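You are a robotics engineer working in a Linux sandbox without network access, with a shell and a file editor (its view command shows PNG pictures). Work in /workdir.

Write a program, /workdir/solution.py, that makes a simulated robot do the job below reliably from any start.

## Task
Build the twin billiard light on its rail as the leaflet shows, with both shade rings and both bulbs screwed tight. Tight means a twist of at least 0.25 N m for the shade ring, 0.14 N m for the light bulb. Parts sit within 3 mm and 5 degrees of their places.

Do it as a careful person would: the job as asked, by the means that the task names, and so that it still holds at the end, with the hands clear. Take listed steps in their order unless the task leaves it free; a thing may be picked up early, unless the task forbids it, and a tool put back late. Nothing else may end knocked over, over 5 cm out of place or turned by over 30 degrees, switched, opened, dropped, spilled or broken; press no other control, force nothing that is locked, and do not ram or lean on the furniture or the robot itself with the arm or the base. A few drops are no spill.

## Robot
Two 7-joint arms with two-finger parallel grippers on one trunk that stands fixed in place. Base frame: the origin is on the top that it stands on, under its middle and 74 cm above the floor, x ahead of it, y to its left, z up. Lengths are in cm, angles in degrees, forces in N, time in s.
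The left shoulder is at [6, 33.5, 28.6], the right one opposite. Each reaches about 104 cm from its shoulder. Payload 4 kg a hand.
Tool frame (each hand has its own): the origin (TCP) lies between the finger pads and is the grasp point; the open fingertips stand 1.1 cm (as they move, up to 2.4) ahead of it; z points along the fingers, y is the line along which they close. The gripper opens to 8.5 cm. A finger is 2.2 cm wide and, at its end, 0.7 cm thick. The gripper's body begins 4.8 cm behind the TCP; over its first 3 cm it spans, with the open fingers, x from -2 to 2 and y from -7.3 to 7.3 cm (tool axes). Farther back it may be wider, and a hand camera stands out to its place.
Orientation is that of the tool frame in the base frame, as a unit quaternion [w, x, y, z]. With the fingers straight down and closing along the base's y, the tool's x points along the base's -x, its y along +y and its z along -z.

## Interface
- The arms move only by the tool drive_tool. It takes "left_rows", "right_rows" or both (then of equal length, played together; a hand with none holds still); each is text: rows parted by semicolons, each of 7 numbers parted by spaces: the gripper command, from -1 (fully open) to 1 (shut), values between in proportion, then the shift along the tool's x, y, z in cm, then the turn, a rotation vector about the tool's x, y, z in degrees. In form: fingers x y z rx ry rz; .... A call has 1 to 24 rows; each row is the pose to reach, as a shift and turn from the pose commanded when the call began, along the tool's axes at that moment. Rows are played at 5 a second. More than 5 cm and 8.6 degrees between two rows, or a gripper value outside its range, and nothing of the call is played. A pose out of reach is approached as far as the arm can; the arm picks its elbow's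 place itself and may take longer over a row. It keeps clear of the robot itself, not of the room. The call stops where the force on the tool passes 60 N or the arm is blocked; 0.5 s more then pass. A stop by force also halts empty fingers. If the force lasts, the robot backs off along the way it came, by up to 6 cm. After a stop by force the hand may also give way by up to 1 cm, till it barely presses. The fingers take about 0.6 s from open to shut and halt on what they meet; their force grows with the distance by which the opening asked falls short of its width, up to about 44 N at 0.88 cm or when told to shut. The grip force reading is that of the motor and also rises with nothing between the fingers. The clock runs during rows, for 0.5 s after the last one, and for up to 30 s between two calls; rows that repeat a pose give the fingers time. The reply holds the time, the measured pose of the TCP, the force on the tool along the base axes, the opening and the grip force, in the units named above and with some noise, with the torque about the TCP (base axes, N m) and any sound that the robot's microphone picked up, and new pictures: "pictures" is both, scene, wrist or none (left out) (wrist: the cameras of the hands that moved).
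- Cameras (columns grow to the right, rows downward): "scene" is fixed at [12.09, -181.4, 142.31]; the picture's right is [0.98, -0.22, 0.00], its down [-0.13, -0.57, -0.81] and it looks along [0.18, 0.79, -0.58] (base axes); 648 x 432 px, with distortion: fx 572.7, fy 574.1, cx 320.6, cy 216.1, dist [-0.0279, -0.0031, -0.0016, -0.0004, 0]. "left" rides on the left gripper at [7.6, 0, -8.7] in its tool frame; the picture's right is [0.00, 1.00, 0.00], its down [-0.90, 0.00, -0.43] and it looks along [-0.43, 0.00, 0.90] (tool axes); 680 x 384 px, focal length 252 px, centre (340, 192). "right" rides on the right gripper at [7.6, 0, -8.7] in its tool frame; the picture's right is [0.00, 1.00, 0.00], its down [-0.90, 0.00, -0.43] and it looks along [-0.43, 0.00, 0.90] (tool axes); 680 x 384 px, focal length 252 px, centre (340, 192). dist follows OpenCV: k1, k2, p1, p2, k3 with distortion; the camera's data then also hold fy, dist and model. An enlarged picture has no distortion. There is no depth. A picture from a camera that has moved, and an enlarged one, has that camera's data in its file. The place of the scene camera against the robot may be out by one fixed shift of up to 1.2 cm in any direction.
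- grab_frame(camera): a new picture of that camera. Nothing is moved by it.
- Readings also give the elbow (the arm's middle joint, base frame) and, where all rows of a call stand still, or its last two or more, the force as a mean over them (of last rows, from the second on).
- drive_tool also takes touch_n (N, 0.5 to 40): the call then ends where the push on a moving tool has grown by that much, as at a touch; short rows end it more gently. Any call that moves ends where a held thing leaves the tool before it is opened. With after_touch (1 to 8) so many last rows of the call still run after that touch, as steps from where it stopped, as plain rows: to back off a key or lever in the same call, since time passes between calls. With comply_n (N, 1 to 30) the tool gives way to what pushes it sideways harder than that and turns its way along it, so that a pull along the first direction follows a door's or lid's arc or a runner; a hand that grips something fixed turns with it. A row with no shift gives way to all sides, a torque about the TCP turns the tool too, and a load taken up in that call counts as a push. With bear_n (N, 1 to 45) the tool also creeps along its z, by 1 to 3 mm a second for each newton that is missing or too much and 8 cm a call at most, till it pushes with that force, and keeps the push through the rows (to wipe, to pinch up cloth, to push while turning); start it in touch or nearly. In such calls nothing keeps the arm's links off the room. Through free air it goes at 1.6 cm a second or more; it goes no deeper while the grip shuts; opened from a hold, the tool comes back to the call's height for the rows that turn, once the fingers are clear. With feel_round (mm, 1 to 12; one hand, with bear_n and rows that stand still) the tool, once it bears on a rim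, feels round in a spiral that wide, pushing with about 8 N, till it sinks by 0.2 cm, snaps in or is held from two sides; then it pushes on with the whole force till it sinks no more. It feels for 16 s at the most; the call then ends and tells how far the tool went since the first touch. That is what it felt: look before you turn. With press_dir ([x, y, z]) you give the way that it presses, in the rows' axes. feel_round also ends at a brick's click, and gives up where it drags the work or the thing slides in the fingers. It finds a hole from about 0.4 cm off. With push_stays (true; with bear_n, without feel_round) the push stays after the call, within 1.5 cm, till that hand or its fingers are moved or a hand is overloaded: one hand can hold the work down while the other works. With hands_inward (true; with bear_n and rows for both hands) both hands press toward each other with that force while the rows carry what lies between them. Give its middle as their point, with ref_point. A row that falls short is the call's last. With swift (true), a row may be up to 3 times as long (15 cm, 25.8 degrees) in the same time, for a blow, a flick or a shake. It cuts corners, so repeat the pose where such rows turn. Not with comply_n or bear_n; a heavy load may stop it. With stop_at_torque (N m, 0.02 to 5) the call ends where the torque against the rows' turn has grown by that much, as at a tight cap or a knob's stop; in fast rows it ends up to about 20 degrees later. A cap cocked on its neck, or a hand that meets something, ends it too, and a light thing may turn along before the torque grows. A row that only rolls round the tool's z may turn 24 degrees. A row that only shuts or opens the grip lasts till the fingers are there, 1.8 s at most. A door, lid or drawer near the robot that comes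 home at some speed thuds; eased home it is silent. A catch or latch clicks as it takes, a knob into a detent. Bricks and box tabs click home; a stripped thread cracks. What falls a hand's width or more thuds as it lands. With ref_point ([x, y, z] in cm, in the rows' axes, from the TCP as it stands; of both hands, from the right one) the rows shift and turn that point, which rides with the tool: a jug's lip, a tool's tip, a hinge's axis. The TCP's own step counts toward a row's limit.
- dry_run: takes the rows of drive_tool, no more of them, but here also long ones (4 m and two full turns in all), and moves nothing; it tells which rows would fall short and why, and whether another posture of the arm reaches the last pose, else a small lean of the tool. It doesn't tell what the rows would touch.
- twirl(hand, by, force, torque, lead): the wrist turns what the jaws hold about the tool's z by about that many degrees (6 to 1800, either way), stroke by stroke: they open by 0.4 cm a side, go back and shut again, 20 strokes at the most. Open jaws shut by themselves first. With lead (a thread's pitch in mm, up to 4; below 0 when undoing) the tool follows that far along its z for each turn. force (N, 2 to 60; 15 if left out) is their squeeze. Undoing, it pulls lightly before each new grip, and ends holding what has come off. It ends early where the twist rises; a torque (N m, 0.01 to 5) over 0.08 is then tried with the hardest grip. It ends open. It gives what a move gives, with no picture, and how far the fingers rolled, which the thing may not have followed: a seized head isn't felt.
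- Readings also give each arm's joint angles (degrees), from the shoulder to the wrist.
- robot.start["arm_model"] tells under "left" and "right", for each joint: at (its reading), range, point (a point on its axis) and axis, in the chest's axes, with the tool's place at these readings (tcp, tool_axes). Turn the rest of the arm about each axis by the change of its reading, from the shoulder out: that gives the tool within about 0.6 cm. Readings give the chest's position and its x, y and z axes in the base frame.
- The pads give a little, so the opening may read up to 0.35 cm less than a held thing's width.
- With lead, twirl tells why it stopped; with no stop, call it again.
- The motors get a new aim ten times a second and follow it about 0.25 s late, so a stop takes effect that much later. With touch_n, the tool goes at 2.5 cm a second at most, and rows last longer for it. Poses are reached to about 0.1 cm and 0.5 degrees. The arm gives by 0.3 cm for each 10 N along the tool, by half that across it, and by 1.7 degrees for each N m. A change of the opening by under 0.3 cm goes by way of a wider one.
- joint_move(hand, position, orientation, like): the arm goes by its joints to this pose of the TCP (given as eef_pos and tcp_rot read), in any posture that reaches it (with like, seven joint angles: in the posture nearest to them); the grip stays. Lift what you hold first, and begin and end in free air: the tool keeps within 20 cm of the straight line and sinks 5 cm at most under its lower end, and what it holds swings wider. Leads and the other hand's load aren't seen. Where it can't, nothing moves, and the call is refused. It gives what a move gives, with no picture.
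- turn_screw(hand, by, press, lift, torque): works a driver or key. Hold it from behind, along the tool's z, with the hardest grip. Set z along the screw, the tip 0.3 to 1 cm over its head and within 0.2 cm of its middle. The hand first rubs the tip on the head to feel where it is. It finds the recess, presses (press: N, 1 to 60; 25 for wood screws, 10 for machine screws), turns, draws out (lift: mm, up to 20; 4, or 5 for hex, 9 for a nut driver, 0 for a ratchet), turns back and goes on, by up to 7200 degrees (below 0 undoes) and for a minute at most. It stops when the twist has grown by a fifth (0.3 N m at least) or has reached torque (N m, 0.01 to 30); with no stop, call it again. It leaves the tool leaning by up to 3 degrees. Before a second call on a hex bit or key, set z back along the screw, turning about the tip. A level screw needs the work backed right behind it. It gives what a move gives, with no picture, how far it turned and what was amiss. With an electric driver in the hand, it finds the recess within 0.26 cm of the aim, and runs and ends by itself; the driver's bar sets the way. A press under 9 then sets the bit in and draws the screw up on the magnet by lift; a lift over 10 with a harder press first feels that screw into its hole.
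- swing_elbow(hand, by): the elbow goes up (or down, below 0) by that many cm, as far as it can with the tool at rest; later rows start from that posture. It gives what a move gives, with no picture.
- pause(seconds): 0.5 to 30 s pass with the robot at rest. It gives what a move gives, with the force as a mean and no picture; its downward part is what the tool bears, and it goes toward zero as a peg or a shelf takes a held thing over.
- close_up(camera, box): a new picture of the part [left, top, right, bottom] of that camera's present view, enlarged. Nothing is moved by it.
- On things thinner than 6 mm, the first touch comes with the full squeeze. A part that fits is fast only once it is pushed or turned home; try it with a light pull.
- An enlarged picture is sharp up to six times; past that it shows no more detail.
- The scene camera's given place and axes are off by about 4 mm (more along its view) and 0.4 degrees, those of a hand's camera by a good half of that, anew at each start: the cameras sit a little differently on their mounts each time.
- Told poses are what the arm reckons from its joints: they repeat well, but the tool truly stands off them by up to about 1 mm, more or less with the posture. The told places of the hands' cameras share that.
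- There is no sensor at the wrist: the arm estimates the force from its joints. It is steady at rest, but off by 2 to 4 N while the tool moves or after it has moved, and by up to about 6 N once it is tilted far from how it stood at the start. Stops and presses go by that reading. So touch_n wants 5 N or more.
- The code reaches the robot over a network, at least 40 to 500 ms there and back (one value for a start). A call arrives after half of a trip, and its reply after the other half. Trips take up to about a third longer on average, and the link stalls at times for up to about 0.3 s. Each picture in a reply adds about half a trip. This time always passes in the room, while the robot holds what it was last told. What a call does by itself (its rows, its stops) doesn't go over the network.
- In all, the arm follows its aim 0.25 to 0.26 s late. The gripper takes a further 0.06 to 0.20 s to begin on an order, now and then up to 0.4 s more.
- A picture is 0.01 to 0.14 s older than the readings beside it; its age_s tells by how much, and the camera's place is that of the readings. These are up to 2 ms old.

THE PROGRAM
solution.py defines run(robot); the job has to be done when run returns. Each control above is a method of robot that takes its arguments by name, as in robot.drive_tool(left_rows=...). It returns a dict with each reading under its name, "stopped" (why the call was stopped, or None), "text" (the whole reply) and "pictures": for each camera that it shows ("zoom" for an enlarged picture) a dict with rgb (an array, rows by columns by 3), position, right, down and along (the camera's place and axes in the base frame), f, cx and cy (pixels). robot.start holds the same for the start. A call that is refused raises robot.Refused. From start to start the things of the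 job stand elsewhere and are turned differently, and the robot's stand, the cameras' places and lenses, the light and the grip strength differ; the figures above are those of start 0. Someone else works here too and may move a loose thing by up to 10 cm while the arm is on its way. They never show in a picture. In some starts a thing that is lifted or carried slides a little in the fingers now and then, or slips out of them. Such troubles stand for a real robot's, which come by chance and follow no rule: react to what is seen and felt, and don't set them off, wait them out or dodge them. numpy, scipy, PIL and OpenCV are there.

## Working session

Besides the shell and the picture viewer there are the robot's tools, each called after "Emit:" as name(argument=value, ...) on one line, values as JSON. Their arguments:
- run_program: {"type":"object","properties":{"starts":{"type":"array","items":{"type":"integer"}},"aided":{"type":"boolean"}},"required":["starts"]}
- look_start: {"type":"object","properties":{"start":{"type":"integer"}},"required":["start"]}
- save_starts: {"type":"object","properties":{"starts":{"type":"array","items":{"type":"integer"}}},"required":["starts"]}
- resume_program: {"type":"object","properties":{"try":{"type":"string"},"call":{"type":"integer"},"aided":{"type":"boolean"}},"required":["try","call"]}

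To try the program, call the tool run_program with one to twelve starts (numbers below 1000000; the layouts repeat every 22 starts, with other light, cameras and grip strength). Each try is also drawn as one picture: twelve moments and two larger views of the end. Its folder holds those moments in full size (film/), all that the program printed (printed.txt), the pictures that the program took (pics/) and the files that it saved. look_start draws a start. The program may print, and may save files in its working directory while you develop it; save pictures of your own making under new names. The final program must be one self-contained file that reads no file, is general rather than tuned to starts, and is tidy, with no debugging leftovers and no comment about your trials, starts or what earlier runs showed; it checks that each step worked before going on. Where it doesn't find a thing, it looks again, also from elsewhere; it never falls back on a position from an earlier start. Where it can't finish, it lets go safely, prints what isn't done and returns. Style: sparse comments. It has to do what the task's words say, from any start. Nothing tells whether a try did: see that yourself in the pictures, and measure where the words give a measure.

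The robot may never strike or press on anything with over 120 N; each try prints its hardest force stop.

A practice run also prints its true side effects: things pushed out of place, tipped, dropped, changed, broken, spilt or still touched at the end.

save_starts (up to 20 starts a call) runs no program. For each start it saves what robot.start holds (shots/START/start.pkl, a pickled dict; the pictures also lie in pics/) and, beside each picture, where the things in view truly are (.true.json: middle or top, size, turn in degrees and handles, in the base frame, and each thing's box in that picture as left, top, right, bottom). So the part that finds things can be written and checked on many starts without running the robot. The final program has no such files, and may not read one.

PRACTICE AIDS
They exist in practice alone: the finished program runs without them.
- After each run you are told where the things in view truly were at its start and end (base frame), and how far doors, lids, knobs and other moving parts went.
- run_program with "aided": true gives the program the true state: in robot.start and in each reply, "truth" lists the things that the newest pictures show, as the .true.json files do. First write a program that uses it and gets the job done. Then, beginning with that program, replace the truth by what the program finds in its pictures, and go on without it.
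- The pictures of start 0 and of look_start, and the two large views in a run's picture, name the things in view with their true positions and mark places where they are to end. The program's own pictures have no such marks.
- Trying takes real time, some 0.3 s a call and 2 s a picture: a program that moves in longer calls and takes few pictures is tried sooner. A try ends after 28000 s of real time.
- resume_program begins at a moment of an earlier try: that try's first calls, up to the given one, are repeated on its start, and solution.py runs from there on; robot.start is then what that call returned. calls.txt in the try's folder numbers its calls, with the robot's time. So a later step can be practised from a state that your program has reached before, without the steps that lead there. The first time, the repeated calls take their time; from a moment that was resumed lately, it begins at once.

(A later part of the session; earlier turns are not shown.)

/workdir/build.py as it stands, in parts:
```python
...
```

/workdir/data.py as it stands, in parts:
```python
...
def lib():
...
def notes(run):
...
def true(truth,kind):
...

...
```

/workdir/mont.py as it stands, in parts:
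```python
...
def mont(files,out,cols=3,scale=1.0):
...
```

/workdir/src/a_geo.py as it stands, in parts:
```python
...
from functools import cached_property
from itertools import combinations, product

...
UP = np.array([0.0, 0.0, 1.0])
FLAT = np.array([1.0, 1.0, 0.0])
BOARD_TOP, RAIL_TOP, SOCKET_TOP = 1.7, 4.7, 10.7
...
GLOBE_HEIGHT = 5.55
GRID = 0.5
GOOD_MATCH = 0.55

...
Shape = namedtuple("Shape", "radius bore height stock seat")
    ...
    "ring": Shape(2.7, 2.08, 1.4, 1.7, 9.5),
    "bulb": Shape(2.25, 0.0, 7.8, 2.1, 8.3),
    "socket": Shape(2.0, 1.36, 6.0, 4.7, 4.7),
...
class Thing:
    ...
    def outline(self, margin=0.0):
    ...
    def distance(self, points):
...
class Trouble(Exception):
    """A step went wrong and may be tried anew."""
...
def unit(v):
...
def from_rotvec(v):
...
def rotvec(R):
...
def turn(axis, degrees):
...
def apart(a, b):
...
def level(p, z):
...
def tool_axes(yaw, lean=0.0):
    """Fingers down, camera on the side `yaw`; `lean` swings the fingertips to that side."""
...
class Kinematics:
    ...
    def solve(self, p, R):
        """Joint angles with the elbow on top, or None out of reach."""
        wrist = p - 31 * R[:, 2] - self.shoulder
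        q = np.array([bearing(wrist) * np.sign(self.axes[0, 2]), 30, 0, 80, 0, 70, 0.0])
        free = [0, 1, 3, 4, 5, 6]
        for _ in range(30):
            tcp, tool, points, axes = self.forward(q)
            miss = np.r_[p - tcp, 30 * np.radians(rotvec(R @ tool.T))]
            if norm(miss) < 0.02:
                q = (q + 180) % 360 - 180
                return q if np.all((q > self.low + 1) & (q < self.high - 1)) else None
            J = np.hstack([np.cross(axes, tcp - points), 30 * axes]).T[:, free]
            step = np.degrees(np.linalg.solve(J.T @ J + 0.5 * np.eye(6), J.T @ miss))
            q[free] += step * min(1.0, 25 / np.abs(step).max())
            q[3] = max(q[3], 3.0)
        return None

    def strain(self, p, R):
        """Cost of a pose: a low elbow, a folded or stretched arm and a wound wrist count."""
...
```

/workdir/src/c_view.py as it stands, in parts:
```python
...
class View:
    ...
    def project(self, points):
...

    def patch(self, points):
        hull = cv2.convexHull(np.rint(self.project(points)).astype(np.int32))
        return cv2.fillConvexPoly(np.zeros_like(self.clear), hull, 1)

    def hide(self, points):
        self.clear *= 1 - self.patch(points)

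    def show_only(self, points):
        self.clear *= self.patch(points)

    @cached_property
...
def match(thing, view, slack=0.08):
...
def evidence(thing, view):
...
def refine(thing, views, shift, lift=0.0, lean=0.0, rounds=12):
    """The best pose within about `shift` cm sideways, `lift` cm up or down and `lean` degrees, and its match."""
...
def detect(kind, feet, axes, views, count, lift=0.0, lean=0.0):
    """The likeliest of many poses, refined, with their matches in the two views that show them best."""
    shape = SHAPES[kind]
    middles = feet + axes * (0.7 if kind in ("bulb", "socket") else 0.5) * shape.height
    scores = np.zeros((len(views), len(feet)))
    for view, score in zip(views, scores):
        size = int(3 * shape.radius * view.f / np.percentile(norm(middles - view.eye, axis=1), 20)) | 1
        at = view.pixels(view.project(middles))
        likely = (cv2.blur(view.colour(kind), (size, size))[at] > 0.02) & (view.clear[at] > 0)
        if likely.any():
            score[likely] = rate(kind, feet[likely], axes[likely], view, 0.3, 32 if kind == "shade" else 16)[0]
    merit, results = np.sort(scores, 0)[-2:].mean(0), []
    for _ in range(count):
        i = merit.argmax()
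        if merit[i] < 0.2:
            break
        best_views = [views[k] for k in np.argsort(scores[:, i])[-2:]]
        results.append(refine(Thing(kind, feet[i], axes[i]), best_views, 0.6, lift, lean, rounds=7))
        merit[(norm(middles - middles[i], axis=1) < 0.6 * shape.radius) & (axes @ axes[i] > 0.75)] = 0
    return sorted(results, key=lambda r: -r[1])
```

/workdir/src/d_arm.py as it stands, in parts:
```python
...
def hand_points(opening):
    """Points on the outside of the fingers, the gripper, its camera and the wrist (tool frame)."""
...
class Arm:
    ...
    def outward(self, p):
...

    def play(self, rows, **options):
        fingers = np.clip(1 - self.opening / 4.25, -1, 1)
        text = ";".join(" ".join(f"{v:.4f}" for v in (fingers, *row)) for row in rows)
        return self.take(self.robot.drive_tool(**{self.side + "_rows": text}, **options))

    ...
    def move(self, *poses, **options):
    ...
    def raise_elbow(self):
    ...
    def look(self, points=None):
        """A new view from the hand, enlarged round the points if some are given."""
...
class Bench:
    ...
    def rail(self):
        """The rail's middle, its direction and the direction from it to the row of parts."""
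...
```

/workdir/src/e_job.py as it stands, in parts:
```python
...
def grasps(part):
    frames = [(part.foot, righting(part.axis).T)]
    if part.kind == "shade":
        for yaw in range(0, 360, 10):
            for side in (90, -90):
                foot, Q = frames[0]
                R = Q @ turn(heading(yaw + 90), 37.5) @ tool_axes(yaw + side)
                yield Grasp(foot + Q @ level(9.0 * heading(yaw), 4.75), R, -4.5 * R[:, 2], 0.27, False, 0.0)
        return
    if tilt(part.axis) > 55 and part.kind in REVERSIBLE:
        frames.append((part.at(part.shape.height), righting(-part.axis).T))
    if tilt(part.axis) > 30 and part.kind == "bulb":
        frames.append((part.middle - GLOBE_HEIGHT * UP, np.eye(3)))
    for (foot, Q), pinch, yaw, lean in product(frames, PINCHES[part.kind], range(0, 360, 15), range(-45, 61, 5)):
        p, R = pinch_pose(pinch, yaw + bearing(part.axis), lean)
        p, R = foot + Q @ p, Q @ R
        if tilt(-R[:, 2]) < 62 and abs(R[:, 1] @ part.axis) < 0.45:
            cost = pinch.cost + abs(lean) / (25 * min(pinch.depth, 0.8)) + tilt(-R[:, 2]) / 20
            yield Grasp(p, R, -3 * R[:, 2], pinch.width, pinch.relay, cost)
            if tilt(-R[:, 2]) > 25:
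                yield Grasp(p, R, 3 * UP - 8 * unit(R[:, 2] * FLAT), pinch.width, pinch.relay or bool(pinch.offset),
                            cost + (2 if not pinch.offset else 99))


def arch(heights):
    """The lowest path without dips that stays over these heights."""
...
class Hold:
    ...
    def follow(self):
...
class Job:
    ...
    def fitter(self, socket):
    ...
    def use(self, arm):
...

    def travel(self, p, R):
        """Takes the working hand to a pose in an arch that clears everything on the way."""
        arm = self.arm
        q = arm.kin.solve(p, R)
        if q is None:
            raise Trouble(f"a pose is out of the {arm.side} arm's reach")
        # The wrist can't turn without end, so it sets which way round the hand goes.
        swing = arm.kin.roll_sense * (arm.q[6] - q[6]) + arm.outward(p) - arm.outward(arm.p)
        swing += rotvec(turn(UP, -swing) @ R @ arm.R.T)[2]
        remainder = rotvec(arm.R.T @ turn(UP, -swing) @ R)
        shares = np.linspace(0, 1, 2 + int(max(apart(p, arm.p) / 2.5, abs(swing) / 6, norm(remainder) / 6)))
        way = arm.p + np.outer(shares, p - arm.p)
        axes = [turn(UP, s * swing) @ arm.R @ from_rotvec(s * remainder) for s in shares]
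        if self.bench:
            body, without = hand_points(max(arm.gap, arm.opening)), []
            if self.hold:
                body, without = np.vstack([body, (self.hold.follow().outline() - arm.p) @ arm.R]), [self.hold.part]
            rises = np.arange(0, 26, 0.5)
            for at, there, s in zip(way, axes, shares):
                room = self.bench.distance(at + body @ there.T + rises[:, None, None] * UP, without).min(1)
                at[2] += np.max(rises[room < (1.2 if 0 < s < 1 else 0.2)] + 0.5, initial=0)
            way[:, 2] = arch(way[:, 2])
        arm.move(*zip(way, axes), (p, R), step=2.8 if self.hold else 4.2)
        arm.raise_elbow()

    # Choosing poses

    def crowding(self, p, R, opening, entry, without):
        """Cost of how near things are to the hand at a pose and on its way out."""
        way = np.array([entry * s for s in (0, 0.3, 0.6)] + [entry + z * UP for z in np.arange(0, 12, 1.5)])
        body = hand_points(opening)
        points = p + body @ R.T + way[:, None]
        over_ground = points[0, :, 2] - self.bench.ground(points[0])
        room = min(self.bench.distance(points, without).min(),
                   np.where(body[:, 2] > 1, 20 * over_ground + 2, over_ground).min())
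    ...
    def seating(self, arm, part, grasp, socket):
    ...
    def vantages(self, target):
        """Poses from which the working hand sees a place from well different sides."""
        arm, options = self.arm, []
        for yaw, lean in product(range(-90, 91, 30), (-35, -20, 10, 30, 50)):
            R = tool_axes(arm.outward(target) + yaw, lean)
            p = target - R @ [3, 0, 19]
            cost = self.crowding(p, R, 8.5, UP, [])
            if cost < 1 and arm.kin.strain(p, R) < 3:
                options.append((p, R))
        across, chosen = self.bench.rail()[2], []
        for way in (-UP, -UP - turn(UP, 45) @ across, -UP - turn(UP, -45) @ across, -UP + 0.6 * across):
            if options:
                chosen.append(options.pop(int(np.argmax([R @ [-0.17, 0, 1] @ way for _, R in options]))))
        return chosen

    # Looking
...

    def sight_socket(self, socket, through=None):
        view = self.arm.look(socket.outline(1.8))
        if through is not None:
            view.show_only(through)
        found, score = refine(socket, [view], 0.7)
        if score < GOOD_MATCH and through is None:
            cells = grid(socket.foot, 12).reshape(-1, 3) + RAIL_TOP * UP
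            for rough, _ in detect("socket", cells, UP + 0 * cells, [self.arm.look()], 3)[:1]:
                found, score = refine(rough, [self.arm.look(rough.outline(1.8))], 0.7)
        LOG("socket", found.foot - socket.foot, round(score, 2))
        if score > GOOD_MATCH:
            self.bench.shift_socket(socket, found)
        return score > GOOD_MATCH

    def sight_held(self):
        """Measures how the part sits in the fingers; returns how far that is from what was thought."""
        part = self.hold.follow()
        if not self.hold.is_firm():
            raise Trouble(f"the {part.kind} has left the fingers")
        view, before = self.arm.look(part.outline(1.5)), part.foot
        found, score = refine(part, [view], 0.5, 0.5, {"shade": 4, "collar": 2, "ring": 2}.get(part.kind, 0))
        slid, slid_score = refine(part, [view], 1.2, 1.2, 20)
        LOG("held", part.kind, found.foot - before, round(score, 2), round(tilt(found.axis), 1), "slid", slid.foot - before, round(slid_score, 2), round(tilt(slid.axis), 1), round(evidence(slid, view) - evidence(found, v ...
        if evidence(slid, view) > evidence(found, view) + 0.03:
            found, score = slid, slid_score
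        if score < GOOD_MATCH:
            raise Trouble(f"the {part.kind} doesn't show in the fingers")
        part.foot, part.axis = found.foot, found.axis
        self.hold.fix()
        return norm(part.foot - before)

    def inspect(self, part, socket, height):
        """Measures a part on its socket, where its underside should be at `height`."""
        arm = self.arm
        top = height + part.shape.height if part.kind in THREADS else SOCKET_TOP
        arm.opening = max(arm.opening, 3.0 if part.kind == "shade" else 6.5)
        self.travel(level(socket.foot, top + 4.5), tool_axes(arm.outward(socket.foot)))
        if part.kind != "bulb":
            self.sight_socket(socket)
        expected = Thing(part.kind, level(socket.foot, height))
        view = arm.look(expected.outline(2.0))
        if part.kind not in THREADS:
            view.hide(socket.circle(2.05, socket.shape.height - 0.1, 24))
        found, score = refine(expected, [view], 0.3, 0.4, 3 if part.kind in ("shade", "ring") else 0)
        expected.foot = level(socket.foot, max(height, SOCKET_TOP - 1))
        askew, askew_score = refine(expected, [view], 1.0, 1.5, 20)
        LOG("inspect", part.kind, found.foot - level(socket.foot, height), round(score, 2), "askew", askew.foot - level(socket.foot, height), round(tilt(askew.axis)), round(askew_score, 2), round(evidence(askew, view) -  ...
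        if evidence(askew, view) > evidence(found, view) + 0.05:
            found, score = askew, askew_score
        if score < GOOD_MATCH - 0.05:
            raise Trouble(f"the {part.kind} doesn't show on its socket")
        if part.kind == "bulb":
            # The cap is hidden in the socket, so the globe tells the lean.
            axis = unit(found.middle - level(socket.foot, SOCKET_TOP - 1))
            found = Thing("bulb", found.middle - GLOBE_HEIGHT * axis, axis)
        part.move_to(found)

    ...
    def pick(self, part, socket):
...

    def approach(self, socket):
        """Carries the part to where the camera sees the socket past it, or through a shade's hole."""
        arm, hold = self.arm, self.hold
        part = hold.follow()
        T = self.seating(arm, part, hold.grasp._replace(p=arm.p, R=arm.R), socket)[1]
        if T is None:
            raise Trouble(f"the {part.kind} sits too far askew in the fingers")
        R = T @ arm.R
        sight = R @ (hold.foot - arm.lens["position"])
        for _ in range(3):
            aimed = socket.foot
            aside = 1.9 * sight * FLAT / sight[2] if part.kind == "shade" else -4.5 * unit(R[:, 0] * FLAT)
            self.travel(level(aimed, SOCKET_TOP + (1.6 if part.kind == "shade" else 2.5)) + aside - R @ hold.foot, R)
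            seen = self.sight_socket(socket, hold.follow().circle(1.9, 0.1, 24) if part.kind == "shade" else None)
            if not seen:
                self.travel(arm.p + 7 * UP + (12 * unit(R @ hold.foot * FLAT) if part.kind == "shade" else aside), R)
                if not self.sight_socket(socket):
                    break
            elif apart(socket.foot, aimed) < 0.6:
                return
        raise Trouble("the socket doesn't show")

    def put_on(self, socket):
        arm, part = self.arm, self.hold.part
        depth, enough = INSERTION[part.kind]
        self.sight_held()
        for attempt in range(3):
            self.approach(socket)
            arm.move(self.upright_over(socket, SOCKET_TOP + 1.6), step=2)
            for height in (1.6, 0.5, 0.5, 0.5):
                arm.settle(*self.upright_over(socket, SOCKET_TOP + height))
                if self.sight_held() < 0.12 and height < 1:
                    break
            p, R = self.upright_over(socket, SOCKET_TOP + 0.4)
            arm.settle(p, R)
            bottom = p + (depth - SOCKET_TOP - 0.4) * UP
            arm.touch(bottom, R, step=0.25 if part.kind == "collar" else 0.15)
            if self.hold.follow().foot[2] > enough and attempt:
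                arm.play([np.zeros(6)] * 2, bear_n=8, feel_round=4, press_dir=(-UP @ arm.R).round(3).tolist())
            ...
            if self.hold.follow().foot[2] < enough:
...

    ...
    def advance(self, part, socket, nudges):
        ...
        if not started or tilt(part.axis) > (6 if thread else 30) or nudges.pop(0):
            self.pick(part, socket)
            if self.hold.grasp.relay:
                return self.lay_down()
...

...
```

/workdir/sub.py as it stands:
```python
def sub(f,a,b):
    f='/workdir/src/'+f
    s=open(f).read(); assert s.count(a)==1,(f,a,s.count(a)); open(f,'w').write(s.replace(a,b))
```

View /workdir/runs/021_start1/film.png

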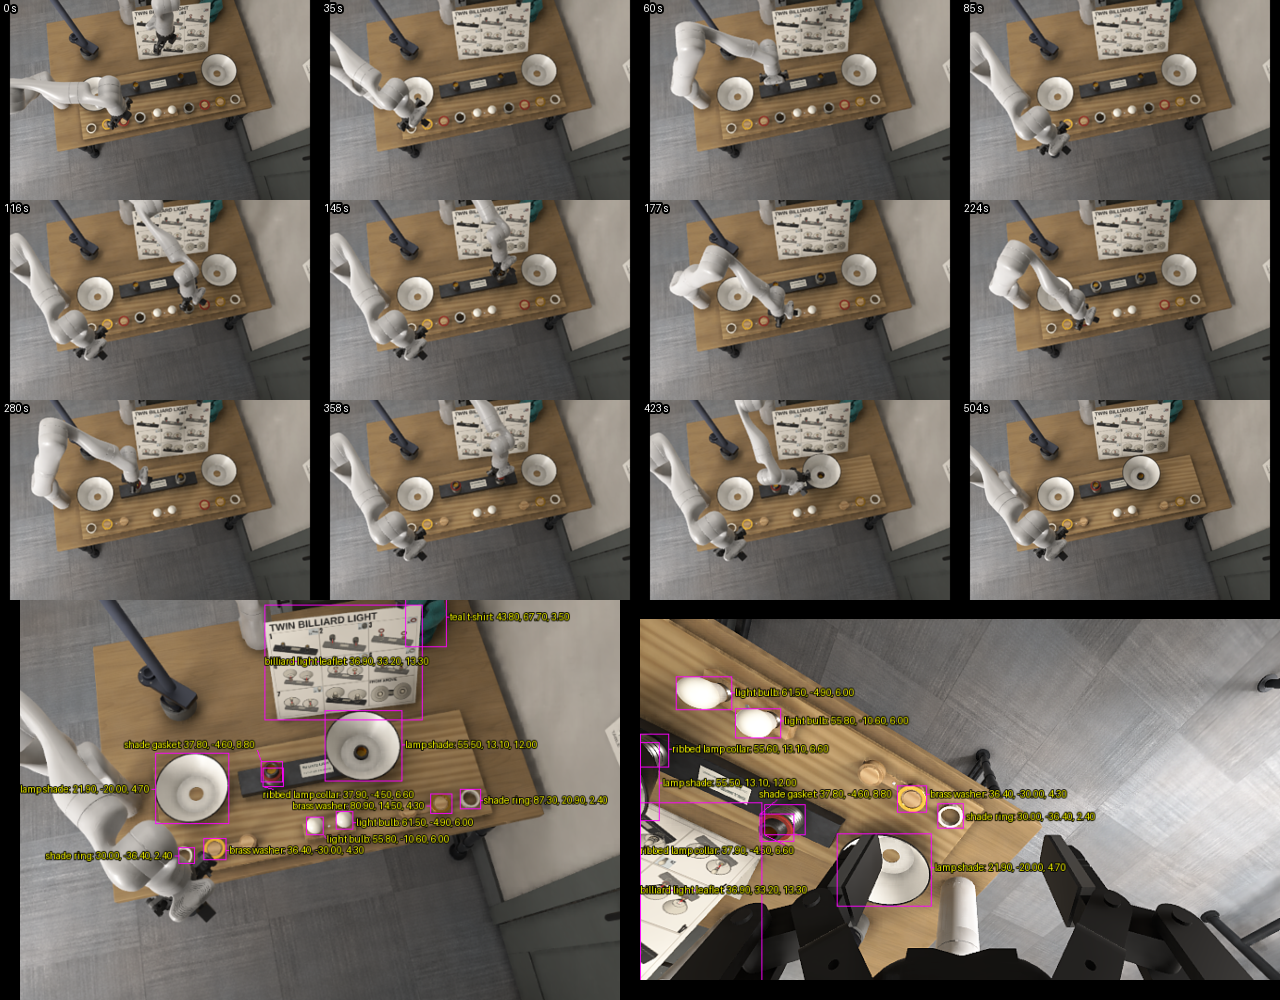

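```bash
cd /workdir && cat > /tmp/e.py <<'EOF'
import sys; sys.path.insert(0,'/workdir')
from sub import sub
s=open('/workdir/src/e_job.py').read()
a=s.index("    def travel(self, p, R):"); b=s.index("    # Choosing poses")
s=s[:a]+'''    def travel(self, p, R):
        """Takes the working hand to a pose in an arch that clears everything and stays within reach."""
        arm, routes = self.arm, []
        for bow in (0, 0.5, 1):
            way, axes = arm.route(p, R, bow)
            if self.bench:
                way[:, 2] = arch([self.clear_height(at, there, 1.2 if 0 < i < len(way) - 1 else 0.2)
                                  for i, (at, there) in enumerate(zip(way, axes))])
            poses = list(zip(way, axes))
            routes.append((max([arm.kin.strain(*pose) for pose in poses[2:-2:3]], default=0), poses))
            if routes[-1][0] < 3:
                break
        arm.move(*min(routes, key=lambda route: route[0])[1], (p, R), step=2.8 if self.hold else 4.2)
        arm.raise_elbow()

    def clear_height(self, p, R, margin):
        arm = self.arm
        body, without = hand_points(max(arm.gap, arm.opening)), []
        if self.hold:
            body, without = np.vstack([body, (self.hold.follow().outline() - arm.p) @ arm.R]), [self.hold.part]
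        rises = np.arange(0, 26, 0.5)
        room = self.bench.distance(p + body @ R.T + rises[:, None, None] * UP, without).min(1)
        return p[2] + np.max(rises[room < margin] + 0.5, initial=0)

'''+s[b:]
a=s.index("    def approach(self, socket):"); b=s.index("    def put_on(self, socket):")
s=s[:a]+'''    def approach(self, socket):
        """Carries the part to where the camera sees the socket past it; a shade hides it anyway."""
        arm, hold = self.arm, self.hold
        part = hold.follow()
        T = self.seating(arm, part, hold.grasp._replace(p=arm.p, R=arm.R), socket)[1]
        if T is None:
            raise Trouble(f"the {part.kind} sits too far askew in the fingers")
        R = T @ arm.R
        if part.kind == "shade":
            return self.travel(level(socket.foot, SOCKET_TOP + 1.6) - R @ hold.foot, R)
        for _ in range(3):
            aimed = socket.foot
            self.travel(level(aimed, SOCKET_TOP + 2.5) - 4.5 * unit(R[:, 0] * FLAT) - R @ hold.foot, R)
            if self.sight_socket(socket) and apart(socket.foot, aimed) < 0.6:
                return
        raise Trouble("the socket doesn't show")

'''+s[b:]
open('/workdir/src/e_job.py','w').write(s)
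sub('d_arm.py','''    def play(self, rows''','''    def route(self, p, R, bow):
        """Poses from here to there, bowed by that share toward an easy distance from the shoulder."""
        q = self.kin.solve(p, R)
        if q is None:
            raise Trouble(f"a pose is out of the {self.side} arm's reach")
        # The wrist can't turn without end, so it sets which way round the hand goes.
        swing = self.kin.roll_sense * (self.q[6] - q[6]) + self.outward(p) - self.outward(self.p)
        swing += rotvec(turn(UP, -swing) @ R @ self.R.T)[2]
        remainder = rotvec(self.R.T @ turn(UP, -swing) @ R)
        shares = np.linspace(0, 1, 2 + int(max(apart(p, self.p) / 2.5, abs(swing) / 6, norm(remainder) / 6)))
        way = self.p + np.outer(shares, p - self.p)
        axes = np.array([turn(UP, s * swing) @ self.R @ from_rotvec(s * remainder) for s in shares])
        out = (way - WRIST_LENGTH * axes[:, :, 2] - self.kin.shoulder) * FLAT
        return way + bow * np.sin(np.pi * shares)[:, None] * (42 * unit(out) - out), axes

    def play(self, rows''')
sub('a_geo.py','GRID = 0.5\n','WRIST_LENGTH = 31.0\nGRID = 0.5\n')
sub('a_geo.py','p - 31 * R[:, 2]','p - WRIST_LENGTH * R[:, 2]')
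sub('e_job.py','''    def sight_socket(self, socket, through=None):
        view = self.arm.look(socket.outline(1.8))
        if through is not None:
            view.show_only(through)
        found, score = refine(socket, [view], 0.7)
        if score < GOOD_MATCH and through is None:
''','''    def sight_socket(self, socket):
        found, score = refine(socket, [self.arm.look(socket.outline(1.8))], 0.7)
        if score < GOOD_MATCH:
''')
sub('c_view.py','''    def patch(self, points):
        hull = cv2.convexHull(np.rint(self.project(points)).astype(np.int32))
        return cv2.fillConvexPoly(np.zeros_like(self.clear), hull, 1)

    def hide(self, points):
        self.clear *= 1 - self.patch(points)

    def show_only(self, points):
        self.clear *= self.patch(points)
''','''    def hide(self, points):
        cv2.fillConvexPoly(self.clear, cv2.convexHull(np.rint(self.project(points)).astype(np.int32)), 0)
''')
sub('e_job.py','''        self.travel(level(socket.foot, top + 4.5), tool_axes(arm.outward(socket.foot)))
''','''        self.hover_over(socket, top)
''')
sub('e_job.py','''    # Choosing poses
''','''    def hover_over(self, socket, top):
        self.travel(level(socket.foot, top + 4.5), tool_axes(self.arm.outward(socket.foot)))

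    # Choosing poses
''')
sub('e_job.py','''            self.pick(part, socket)
''','''            if part.kind == "shade":
                self.use(self.fitter(socket))
                self.hover_over(socket, SOCKET_TOP)
                self.sight_socket(socket)
            self.pick(part, socket)
''')
sub('e_job.py','cost < 1 and arm.kin.strain(p, R) < 3','cost < 1 and arm.kin.strain(p, R) < 1')
EOF
python /tmp/e.py && python build.py 021_start1:218
```

```text
(no output)
```

Emit:
resume_program(try="021_start1", call=218, aided=true)

```text
start 1: the program ran to its end; ended at 1382 s after 333 calls; force stops 0; side effects: none; picture: runs/022_start1/film.png
truly, at the start (base frame, cm): ribbed lamp collar middle [49.1, -17.3, 3.6], turned 135.0 degrees; shade gasket middle [42.8, -23.7, 4.4], turned 135.0 degrees; lamp shade middle [21.6, -20.2, 4.7], turned 135.0 degrees; brass washer middle [36.4, -30.1, 4.3], turned 135.0 degrees; ribbed lamp collar middle [68.2, 1.8, 3.6], turned 135.0 degrees; shade gasket middle [74.6, 8.1, 4.4], turned 135.0 degrees; lamp shade middle [71.1, 29.3, 4.7], turned 135.0 degrees; brass washer middle [81.0, 14.5, 4.3], turned 135.0 degrees; shade ring middle [30.1, -36.4, 2.4], turned 135.0 degrees; light bulb middle [55.9, -10.6, 6.0], turned 135.0 degrees; shade ring middle [87.3, 20.9, 2.4], turned 135.0 degrees; light bulb middle [61.5, -5.0, 6.0], turned 135.0 degrees; light rail middle [46.7, 4.2, 6.2], turned 45.0 degrees; billiard light leaflet middle [36.9, 33.2, 13.3], turned 41.0 degrees; lamp work board middle [50.6, 0.4, 2.3], turned 45.0 degrees
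truly, at the end (base frame, cm): ribbed lamp collar middle [37.8, -4.6, 6.6], turned 150.0 degrees; lamp shade middle [37.8, -4.6, 12.0], turned 133.0 degrees; brass washer middle [37.8, -4.7, 9.3], turned 167.0 degrees; ribbed lamp collar middle [55.6, 13.1, 6.6], turned 120.0 degrees; lamp shade middle [55.5, 13.0, 12.0], turned 138.0 degrees; brass washer middle [55.5, 13.0, 9.3], turned 149.0 degrees; shade ring middle [37.8, -4.6, 10.2], turned 145.0 degrees; light bulb middle [37.8, -4.6, 12.2], turned 136.0 degrees; shade ring middle [55.5, 13.0, 10.2], turned 87.0 degrees; light bulb middle [55.5, 13.0, 12.2], turned 145.0 degrees; billiard light leaflet middle [36.9, 33.2, 13.3], turned 41.0 degrees; teal t-shirt middle [43.8, 67.7, 3.5], its own corners (two of the hem, then the upper outer ends) [[46.4, 73.7, 0.1], [46.1, 66.8, 0.1], [35.6, 61.0, 0.1], [39.4, 68.8, 0.1]], the middle of its top edge [41.2, 68.1, 7.7], 17% lying open
Looking again: the left arm stopped: stopped in row 3 (left hand): the held thing left the tool; the commanded pose is now the measured one
The light is built; both rings and both bulbs are tight.
```

```bash
cd /workdir; cat > ev <<'EOF'
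#!/bin/bash
# ev run [pattern to leave out]
grep -v '^  ' /workdir/runs/$1/log.txt | grep -Ev "${2:-^zzz}" | sed 's/  */ /g; s/\[ /[/g' | cut -c1-${W:-200}
EOF
chmod +x ev; ./ev 022_start1 '^(socket)'; W=200 ./lg 022_start1 twirl 0 0 30
```

```text
FIT 220 shade 1
choose shade left 1.9 [66.64 21.5 6.45] yaw -30 z [0.3 0.53 -0.79] 0.27 False [28. 56. 0. 76. 46. 57. -28.]
confirm shade [-0.09 0.1 0. ] 0.79 ERR [-0.05 0.09 0. ] tilt 0/0
confirm shade [-0.02 0.02 0. ] 0.79 ERR [-0.06 0.11 0. ] tilt 0/0
confirm shade [0.03 0.02 0. ] 0.78 ERR [-0.04 0.13 0. ] tilt 0/0
held shade [-0.19 0.06 0.05] 0.78 1.6 slid [-0.19 0.05 0.05] 0.78 1.6 0.001 ERR [0.02 0.11 -0.07] tilt 2/1
held shade [0.04 -0. -0.01] 0.76 0.2 slid [0.01 0. -0.01] 0.76 0.2 -0.0 ERR [-0. 0.08 0.01] tilt 0/0
held shade [0.02 0.06 0.02] 0.74 0.2 slid [0.02 0.08 0.01] 0.74 0.2 -0.001 ERR [0.04 0.13 0.02] tilt 0/0
put shade [55.56 13.09 9. ]
inspect shade [-0.01 -0.08 0.01] 0.75 askew [-0.01 -0.08 0.01] 0 0.74 -0.001 ERR [0. 0.01 0.01] tilt 0/0
FIT 249 shade 0
choose shade right 0.9 [26.28 -28.03 6.45] yaw 30 z [-0.3 0.53 -0.79] 0.27 False [-21. 38. 0. 131. -32. 47. 80.]
confirm shade [-0.17 0.06 0. ] 0.76 ERR [0.01 0.03 0. ] tilt 0/0
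confirm shade [-0.02 -0.01 0. ] 0.74 ERR [-0.01 0.02 0. ] tilt 0/0
confirm shade [0.05 -0. 0. ] 0.73 ERR [0.04 0.02 0. ] tilt 0/0
held shade [0.08 0.13 -0. ] 0.76 1.9 slid [0.08 0.13 -0.01] 0.76 1.9 -0.001 ERR [-0.02 0.04 -0.06] tilt 2/2
held shade [0.03 -0.01 -0.01] 0.77 0.2 slid [0.03 -0.01 -0.01] 0.77 0.2 0.001 ERR [0. 0.02 -0.03] tilt 0/1
held shade [-0.02 -0. -0.01] 0.77 0.2 slid [-0.02 -0. -0.01] 0.77 0.1 -0.002 ERR [0.06 0.05 0.03] tilt 0/1
put shade [37.83 -4.58 8.98]
inspect shade [-0.01 0.03 -0.01] 0.73 askew [-0.01 0.02 -0.01] 0 0.73 0.003 ERR [0.04 0.08 -0.01] tilt 0/0
FIT 281 washer 0
choose washer right 2.2 [36.4 -29.9 5.65] yaw 15 z [0. 0. -1.] 5.8 False [6. 27. 0. 132. -0. 21. 9.]
confirm washer [0.05 -0.12 0. ] 0.95 ERR [0.05 -0.03 -0.05] tilt 0/0
confirm washer [-0.03 0.01 0. ] 0.93 ERR [0.02 -0.02 -0.05] tilt 0/0
confirm washer [0.03 0.02 0. ] 0.96 ERR [0.05 0. -0.05] tilt 0/0
held washer [0.01 0.09 0.02] 0.92 0.1 slid [-0. 0.07 0.03] 0.94 0.6 0.02 ERR [0.03 0.07 0.07] tilt 0/0
held washer [-0.05 -0.08 -0.02] 0.94 0.3 slid [-0.04 -0.08 0.06] 0.93 1.6 0.005 ERR [0.04 0. -0.05] tilt 0/0
held washer [0.02 0.04 -0.04] 0.92 0.2 slid [0.02 0.03 0.05] 0.93 2.9 0.022 ERR [0. 0.09 -0.02] tilt 0/0
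put washer [37.86 -4.56 9.84]
inspect washer [-0.03 -0.07 -0.12] 0.95 askew [-0.03 -0.07 -0.11] 1 0.96 0.001 ERR [0.04 -0.04 -0.17] tilt 0/0
FIT 314 washer 1
choose washer left 5.5 [80.42 14.59 5.91] yaw -15 z [0.33 -0.09 -0.94] 5.8 False [14. 63. 0. 51. -1. 46. 2.]
confirm washer [0.16 0.07 0. ] 0.95 ERR [0.04 0.06 -0.05] tilt 0/0
confirm washer [0. -0.02 0. ] 0.95 ERR [0.04 0.04 -0.05] tilt 0/0
confirm washer [0.03 0.03 0. ] 0.94 ERR [0.07 0.07 -0.05] tilt 0/0
TROUBLE the left arm stopped: stopped in row 3 (left hand): the held thing left the tool; the commanded pose is now the measured one
search washer [80.99 14.53 0. ] [([81.1, 14.5, 3.6], 2, 0.82, True), ([81.1, 14.5, 3.5], 3, 0.81, True), ([81.1, 14.5, 3.4], 34, 0.8, True), ([81.0, 14.6, 3.8], 37, 0.8, True)] TRUE [80.9 14.6 4.3] ti
choose washer left 6.1 [80.73 14.56 5.31] yaw -2 z [0.41 -0.05 -0.91] 5.8 False [15. 61. 0. 58. 6. 36. -17.]
confirm washer [-0.13 0.13 0.58] 0.96 ERR [0.04 0.02 -0.1 ] tilt 3/0
confirm washer [0.01 -0.03 -0.04] 0.95 ERR [0.05 -0.01 -0.13] tilt 4/0
confirm washer [-0. 0.02 -0.07] 0.94 ERR [0.05 0. -0.2 ] tilt 4/0
held washer [0.03 0.01 0.01] 0.91 4.3 slid [0.02 0.02 0.01] 0.91 4.5 0.001 ERR [0. 0.08 -0.08] tilt 4/0
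held washer [-0.02 0.04 0.02] 0.92 0.1 slid [-0.03 0.04 -0. ] 0.92 0.7 -0.001 ERR [0.02 0.06 -0.11] tilt 0/4
held washer [-0.04 0.03 -0.03] 0.92 0.2 slid [-0.04 0.02 -0.04] 0.92 0.3 0.001 ERR [-0.02 0.03 -0.2 ] tilt 0/4
put washer [55.56 13.17 9.84]
inspect washer [0.02 -0.01 -0.06] 0.95 askew [-0.02 0.01 -0.14] 1 0.96 -0.01 ERR [-0.07 0. -0.11] tilt 0/0
FIT 366 ring 1
choose ring left 7.0 [86.61 20.92 4.29] yaw -15 z [0.48 -0.13 -0.87] 5.4 False [7. 66. 0. 52. -8. 33. 13.]
confirm ring [0.16 0.16 0. ] 0.88 ERR [0.01 0.03 -0. ] tilt 0/0
confirm ring [-0. 0.03 0. ] 0.87 ERR [0.01 0.06 -0. ] tilt 0/0
confirm ring [-0. -0. 0.] 0.88 ERR [0.01 0.06 -0. ] tilt 0/0
held ring [0.11 0.16 -0.05] 0.79 1.2 slid [0.11 0.16 -0.03] 0.79 1.3 0.001 ERR [0.03 0.03 -0.07] tilt 1/1
held ring [-0.07 0.04 -0.05] 0.85 0.2 slid [-0.07 0.04 -0.03] 0.84 1.1 -0.008 ERR [-0.03 0.08 -0.05] tilt 0/1
held ring [0.01 -0.01 0.01] 0.87 0.7 slid [-0. -0. 0.01] 0.86 1.4 -0.01 ERR [-0.02 0.04 -0.08] tilt 1/1
put ring [55.53 13.13 10.4 ]
inspect ring [-0.05 0.06 -0.11] 0.91 askew [-0.11 0.01 -0.14] 1 0.9 -0.004 ERR [-0.05 0.05 -0.11] tilt 2/0
inspect ring [-0.02 -0.02 -0.07] 0.87 askew [-0.02 -0.01 -0.07] 1 0.87 -0.0 ERR [-0.04 0.02 -0.07] tilt 2/0
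FIT 410 ring 0
choose ring right 0.8 [30.16 -36.53 4.1 ] yaw 0 z [-0.09 0. -1. ] 5.4 False [-8. 28. 0. 139. 2. 18. 6.]
confirm ring [0.05 0.14 0. ] 0.87 ERR [0.1 0.01 -0. ] tilt 0/0
confirm ring [-0.03 -0.01 0. ] 0.85 ERR [0.06 0. -0. ] tilt 0/0
confirm ring [-0.01 0.01 0. ] 0.87 ERR [0.05 0.01 -0. ] tilt 0/0
held ring [-0.01 -0.03 -0.1 ] 0.81 0.1 slid [0. -0.03 -0.09] 0.81 0.1 0.0 ERR [-0.03 -0.01 -0.04] tilt 0/0
held ring [-0.01 0.02 0.03] 0.84 0.3 slid [0.02 0.04 0.07] 0.84 0.5 0.002 ERR [-0.02 0.05 -0.01] tilt 0/0
held ring [0.01 0.01 0.05] 0.86 0.9 slid [0. -0. 0.03] 0.86 0.5 0.0 ERR [0.03 -0.02 0.02] tilt 1/0
put ring [37.76 -4.6 10.46]
inspect ring [-0.05 -0.06 -0.09] 0.91 askew [-0.06 -0.06 -0.1 ] 0 0.9 -0.005 ERR [0.01 -0.03 -0.09] tilt 1/0
inspect ring [-0. 0.01 -0.07] 0.89 askew [-0.01 -0. -0.08] 1 0.89 -0.006 ERR [0.03 0.01 -0.07] tilt 1/0
FIT 458 bulb 0
choose bulb right 0.1 [55.97 -10.68 8.15] yaw 30 z [0. 0. -1.] 4.5 False [24. 45. 0. 82. -0. 52. 6.]
confirm bulb [-0.13 0.08 0. ] 0.79 ERR [0.04 -0. 0. ] tilt 0/0
confirm bulb [-0.01 -0.02 0. ] 0.71 ERR [0.04 -0.02 0. ] tilt 0/0
confirm bulb [-0.02 -0.01 0. ] 0.7 ERR [0.01 -0.03 0. ] tilt 0/0
held bulb [0.13 0.17 0.16] 0.87 0.1 slid [0.14 0.16 0.1 ] 0.86 0.7 0.005 ERR [0.12 0.03 0.18] tilt 0/0
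held bulb [0.02 0.02 0.05] 0.86 0.3 slid [0.45 0.14 -1.62] 0.74 8.1 -0.017 ERR [0.07 0.05 0.16] tilt 0/0
held bulb [0. 0.01 -0.01] 0.86 0.6 slid [0.39 0.31 -0.79] 0.75 17.8 -0.008 ERR [0.15 0.07 0.16] tilt 1/0
put bulb [37.91 -4.48 9.49]
inspect bulb [-0.03 -0.01 0.07] 0.86 askew [0.49 0.38 0.13] 6 0.82 0.084 ERR [0.02 0.03 0.12] tilt 0/0
inspect bulb [0.1 0.06 0.19] 0.83 askew [0.73 1.38 0.32] 16 0.74 0.115 ERR [0.15 0.09 0.19] tilt 0/0
FIT 503 bulb 1
choose bulb left 0.6 [61.49 -5.03 8.24] yaw -30 z [0.08 -0.04 -1. ] 4.5 False [34. 58. 0. 55. 0. 63. -5.]
confirm bulb [-0.07 0.16 0. ] 0.82 ERR [-0.04 0. 0. ] tilt 0/0
confirm bulb [-0.02 0.03 0. ] 0.79 ERR [-0.06 0.04 0. ] tilt 0/0
confirm bulb [0.07 -0.02 0. ] 0.67 ERR [0.01 0.02 0. ] tilt 0/0
held bulb [0.1 -0.12 0.19] 0.84 0.0 slid [0.11 -0.12 0.14] 0.83 0.6 0.004 ERR [0.09 0.03 0.12] tilt 0/0
held bulb [-0.08 0.03 -0.18] 0.85 0.2 slid [1.36 -0.5 -0.01] 0.78 17.1 0.028 ERR [-0.01 0.03 -0.03] tilt 0/0
held bulb [-0.01 0.05 -0.04] 0.85 0.5 slid [0.63 -0.24 -1.85] 0.75 13.8 0.033 ERR [0.04 0.08 0.04] tilt 0/0
held bulb [-0.05 0.02 -0.07] 0.58 0.4 slid [0.11 0.15 -0.89] 0.59 12.1 0.001 TRUE [56.1 12.8 16.9] tilt 15
put bulb [55.51 13.12 9.11]
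inspect bulb [-0.06 -0.01 0.07] 0.88 askew [0.57 -0.22 0.13] 7 0.84 0.072 ERR [-0.03 0.06 0.12] tilt 0/0
inspect bulb [0.03 -0.02 0.14] 0.81 askew [1.47 -0.38 0.31] 16 0.72 0.088 ERR [0.06 0.05 0.14] tilt 0/0
 403 t752 twirl l [55.57 13.03 12.33] q [-4 50 -50 83 41 66 170] F [-1 0 -1] g 6.72 0.1 920.0 ('washer', (55.6, 13.0, 9.4), 0) ('ring', (55.5, 13.1, 10.6), 0)
 404 t806 twirl l [55.54 13.12 11.99] q [3 45 -34 84 28 59 105] F [0 -1 -1] g 6.69 0.1 502.0 STOP the twist at the wrist rose to the torque asked for ('gasket', (55.5, 13.1, 8.7), 0) ('washer', (55.6,
 405 t818 twirl l [55.5 13.09 11.99] q [3 45 -34 83 28 60 106] F [0 -1 0] g 6.72 0.0 1.0 STOP the twist at the wrist rose to the torque asked for
--
 450 t954 twirl r [37.84 -4.6 12.24] q [83 43 66 108 -45 60 -176] F [-3 0 1] g 6.61 0.0 940.0 ('ring', (37.8, -4.6, 10.5), 0)
 451 t1007 twirl r [37.85 -4.6 12. ] q [68 33 38 107 -26 50 -109] F [-2 2 1] g 6.64 0.1 501.0 STOP the twist at the wrist rose to the torque asked for ('collar', (37.8, -4.5, 6.6), 0) ('gasket', (37.8
 452 t1019 twirl r [37.85 -4.59 11.98] q [68 33 38 107 -26 50 -110] F [-1 0 2] g 6.72 0.0 1.0 STOP the twist at the wrist rose to the torque asked for
--
 496 t1153 twirl r [37.85 -4.61 14.85] q [86 43 72 106 -45 66 -175] F [0 2 1] g 6.41 0.0 940.0 ('bulb', (37.8, -4.6, 12.3), 0) ('ring', (55.5, 13.0, 10.2), 0)
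 497 t1180 twirl r [37.8 -4.56 14.84] q [71 30 43 106 -26 53 -104] F [-1 1 2] g 6.44 0.0 119.0 STOP the twist at the wrist rose to the torque asked for ('bulb', (37.8, -4.6, 12.2), 0)
 498 t1192 twirl r [37.82 -4.57 14.87] q [71 30 43 106 -26 53 -107] F [-2 0 2] g 6.33 0.0 1.0 STOP the twist at the wrist rose to the torque asked for
--
 543 t1329 twirl l [55.48 13.06 14.93] q [-5 50 -53 80 41 71 170] F [0 1 0] g 6.33 0.1 920.0 ('bulb', (55.5, 13.1, 12.3), 0)
 544 t1355 twirl l [55.47 13.05 14.86] q [3 43 -34 81 26 64 101] F [-1 -1 1] g 6.33 0.0 143.0 STOP the twist at the wrist rose to the torque asked for ('bulb', (55.5, 13.0, 12.2), 0)
 545 t1368 twirl l [55.5 13.08 14.9 ] q [3 43 -35 81 27 64 105] F [0 1 -1] g 6.24 0.0 1.0 STOP the twist at the wrist rose to the torque asked for
```

```bash
cd /workdir && W=220 ./lg 022_start1 TROUBLE 6 8; cat > /tmp/b.py <<'EOF'
import sys; sys.path.insert(0,'/workdir')
from data import *; from mont import mont
S=lib(); N=notes('022_start1')
ims=[]
for n in N:
    if n['tag']=='look' and n['n']>458 and n['by'] in('sight_held','inspect'):
        print(n['n'],n['by'],n['pic']['f'],true(n['truth'],'bulb'))
        ims.append(n['file'])
mont(ims,'/tmp/m.png',4,0.6)
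EOF
python /tmp/b.py
```

```text
confirm washer [0.03 0.03 0. ] 0.94 ERR [0.07 0.07 -0.05] tilt 0/0
 323 t539 l [80.64 14.7 5.89] q [16 63 6 51 -8 47 6] F [1 0 -2] g 6.89 0.1 
 324 t541 l [80.61 14.62 5.89] q [16 63 6 51 -8 46 6] F [0 0 -1] g 6.89 0.0 
 325 t542 l [80.61 14.63 5.89] q [16 63 6 51 -8 46 6] F [0 0 0] g 6.89 0.0 
 326 t544 l [80.58 14.66 5.91] q [16 63 6 51 -8 47 6] F [0 0 0] g 5.71 42.1 
 327 t546 l [80.6 14.62 8.91] q [16 61 6 50 -8 50 5] F [0 0 -1] g 0.0 30.1 STOP row 3 (left hand): the held thing left the tool ('washer', (80.9, 14.6, 4.3), 0) IN [-1.29 -0.05 4.44]
TROUBLE the left arm stopped: row 3 (left hand): the held thing left the tool
 328 t548 l [80.56 14.61 11.98] q [16 59 6 48 -8 53 5] F [-1 0 -1] g 0.0 29.5 
 329 t552 l [74.97 16.05 24.19] q [15 54 7 33 -6 83 3] F [-1 -1 -2] g 8.48 0.0 
 331 t555 l [77.64 26.22 20.97] q [-11 61 -18 33 -13 80 79] F [-1 -1 0] g 8.48 0.2 
 333 t561 l [72.61 5.85 21. ] q [46 62 45 36 -11 79 -69] F [1 0 -1] g 8.48 0.0 
 334 t563 swing l [72.63 5.87 21.02] q [41 60 24 35 8 79 -76] F [0 0 -1] g 8.48 0.0 
 336 t568 l [72.25 22.92 20.98] q [-18 44 -34 75 4 43 39] F [-1 -1 -2] g 8.48 0.1 
 337 t569 swing l [72.29 22.97 20.99] q [-10 41 -17 75 -13 44 51] F [0 0 -2] g 8.48 0.0 
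search washer [80.99 14.53 0. ] [([81.1, 14.5, 3.6], 2, 0.82, True), ([81.1, 14.5, 3.5], 3, 0.81, True), ([81.1, 14.5, 3.4], 34, 0.8, True), ([81.0, 14.6, 3.8], 37, 0.8, True)] TRUE [80.9 14.6 4.3] tilt 0
471 sight_held 596.3 [(array([ 55.8, -10.5,   8.9]), 0), (array([61.5, -4.9,  6. ]), 0)]
478 sight_held 589.0 [(array([37.8, -4.6, 16. ]), 0), (array([61.5, -4.9,  6. ]), 0)]
482 sight_held 581.9 [(array([37.8, -4.6, 14.9]), 0), (array([61.5, -4.9,  6. ]), 0)]
490 inspect 840.0 [(array([37.8, -4.6, 13.2]), 0), (array([61.5, -4.9,  6. ]), 0)]
503 inspect 832.7 [(array([37.8, -4.6, 12.2]), 0), (array([61.5, -4.9,  6. ]), 0)]
517 sight_held 603.7 [(array([37.8, -4.6, 12.2]), 0), (array([61.5, -5. ,  9. ]), 0)]
524 sight_held 592.6 [(array([37.8, -4.6, 12.2]), 0), (array([55.5, 13.1, 16.1]), 0)]
528 sight_held 603.7 [(array([37.8, -4.6, 12.2]), 0), (array([55.5, 13. , 15. ]), 0)]
532 sight_held 670.8 [(array([37.8, -4.6, 12.2]), 0), (array([56.1, 12.8, 16.9]), 15)]
539 inspect 832.7 [(array([37.8, -4.6, 12.2]), 0), (array([55.5, 13. , 13.2]), 0)]
549 inspect 832.7 [(array([37.8, -4.6, 12.2]), 0), (array([55.5, 13. , 12.2]), 0)]
```

View /tmp/m.png

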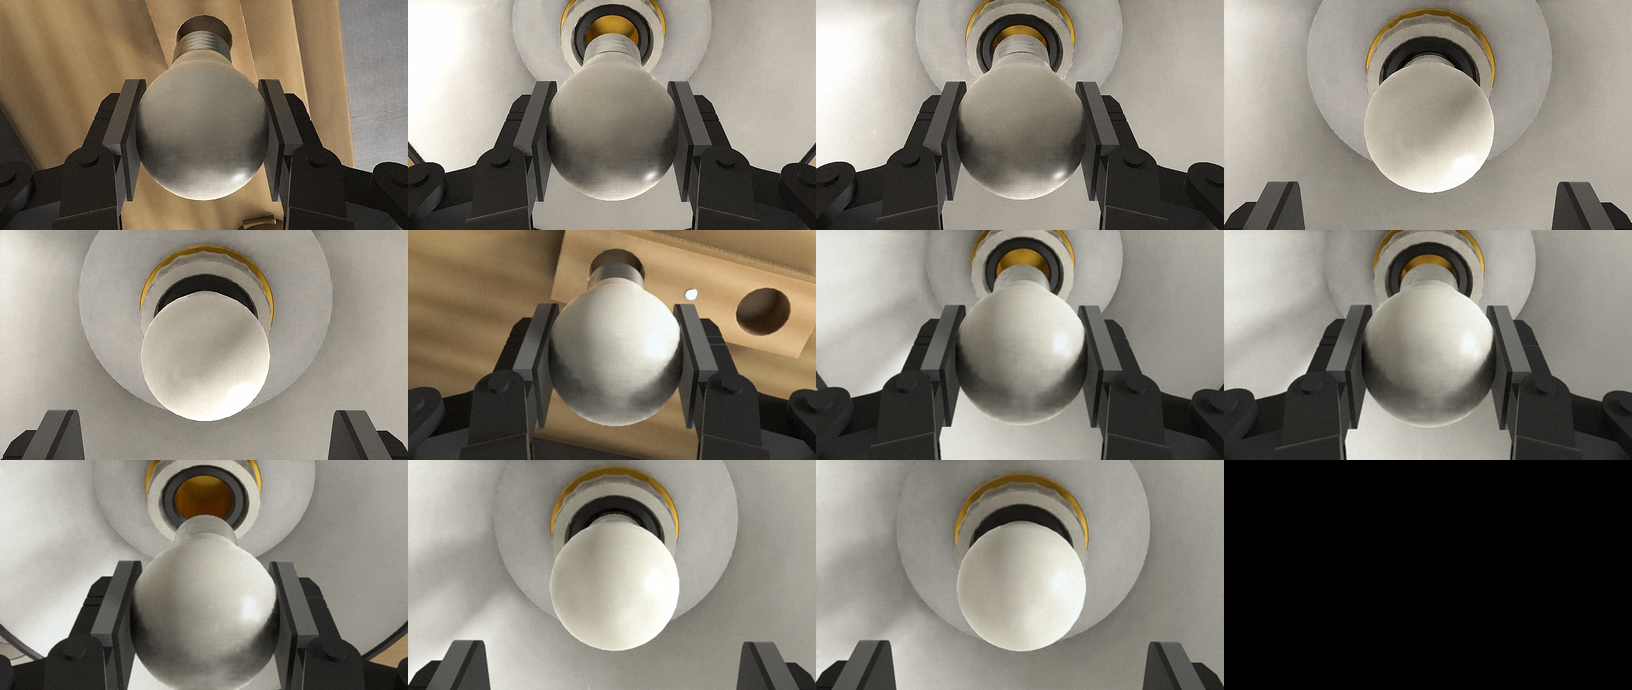

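```bash
cd /workdir && cat > /tmp/e.py <<'EOF'
import sys; sys.path.insert(0,'/workdir')
from sub import sub
sub('a_geo.py','"bulb": Shape(2.25,','"bulb": Shape(2.27,')
sub('e_job.py','if evidence(slid, view) > evidence(found, view) + 0.03:','if slid_score > score and evidence(slid, view) > evidence(found, view) + 0.03:')
sub('c_view.py','''        best_views = [views[k] for k in np.argsort(scores[:, i])[-2:]]
        results.append(refine(Thing(kind, feet[i], axes[i]), best_views, 0.6, lift, lean, rounds=7))
''','''        good = scores[:, i] >= min(0.7 * merit[i], np.sort(scores[:, i])[-2:].min())
        found = refine(Thing(kind, feet[i], axes[i]), list(compress(views, good)), 0.6, lift, lean, rounds=7)[0]
        results.append((found, np.sort([match(found, view) for view in views])[-2:].mean()))
''')
sub('a_geo.py','import combinations, product','import combinations, compress, product')
sub('e_job.py','''        across, chosen = self.bench.rail()[2], []
        for way in (-UP, -UP - turn(UP, 45) @ across, -UP - turn(UP, -45) @ across, -UP + 0.6 * across):
            if options:
                chosen.append(options.pop(int(np.argmax([R @ [-0.17, 0, 1] @ way for _, R in options]))))
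        return chosen
''','''        sights = np.array([unit(target - p - R @ arm.lens["position"]) for p, R in options])
        chosen = [sights[:, 2].argmin()] if options else []
        while 0 < len(chosen) < min(4, len(options)):
            chosen.append((sights @ sights[chosen].T).max(1).argmin())
        return [options[i] for i in chosen]
''')
EOF
python /tmp/e.py; cat > /tmp/k.py <<'EOF'
import pickle
print({tuple(round(x) for x in pickle.load(open(f'/workdir/shots/{i}/start.pkl','rb'))['pictures']['scene']['position']):i for i in range(22)})
EOF
python /tmp/k.py; python - <<'EOF'
import pickle
for i in (0,22,1,23):
    s=pickle.load(open(f'/workdir/shots/{i}/start.pkl','rb')); print(s['left_eef_pos'],s['right_eef_pos'],s['pictures']['scene']['position'])
EOF
```

```text
{(12, -181, 142): 0, (77, -42, 144): 1, (31, -121, 137): 2, (105, 8, 99): 3, (119, -4, 91): 4, (78, -12, 112): 5, (111, 4, 97): 6, (39, -85, 121): 7, (112, -2, 96): 8, (86, 2, 110): 9, (54, -96, 41): 10, (26, -51, 98): 11, (46, -103, 104): 12, (117, 5, 90): 13, (19, -112, 89): 14, (122, -14, 87): 15, (31, -141, 120): 16, (46, -133, 123): 17, (120, -4, 92): 18, (39, -141, 120): 19, (64, -79, 80): 20, (78, -33, 110): 21}
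[44.0, 13.18, 30.64] [49.93, -33.54, 30.72] [  12.09 -181.4   142.31]
[42.64, 17.15, 28.15] [49.9, -33.55, 28.12] [  16.15 -139.06  114.98]
[43.96, 13.54, 30.83] [47.69, -26.13, 31.6] [ 77.3  -42.   143.69]
[35.26, 13.19, 37.61] [42.3, -18.13, 37.79] [106.79  15.91  98.56]
```

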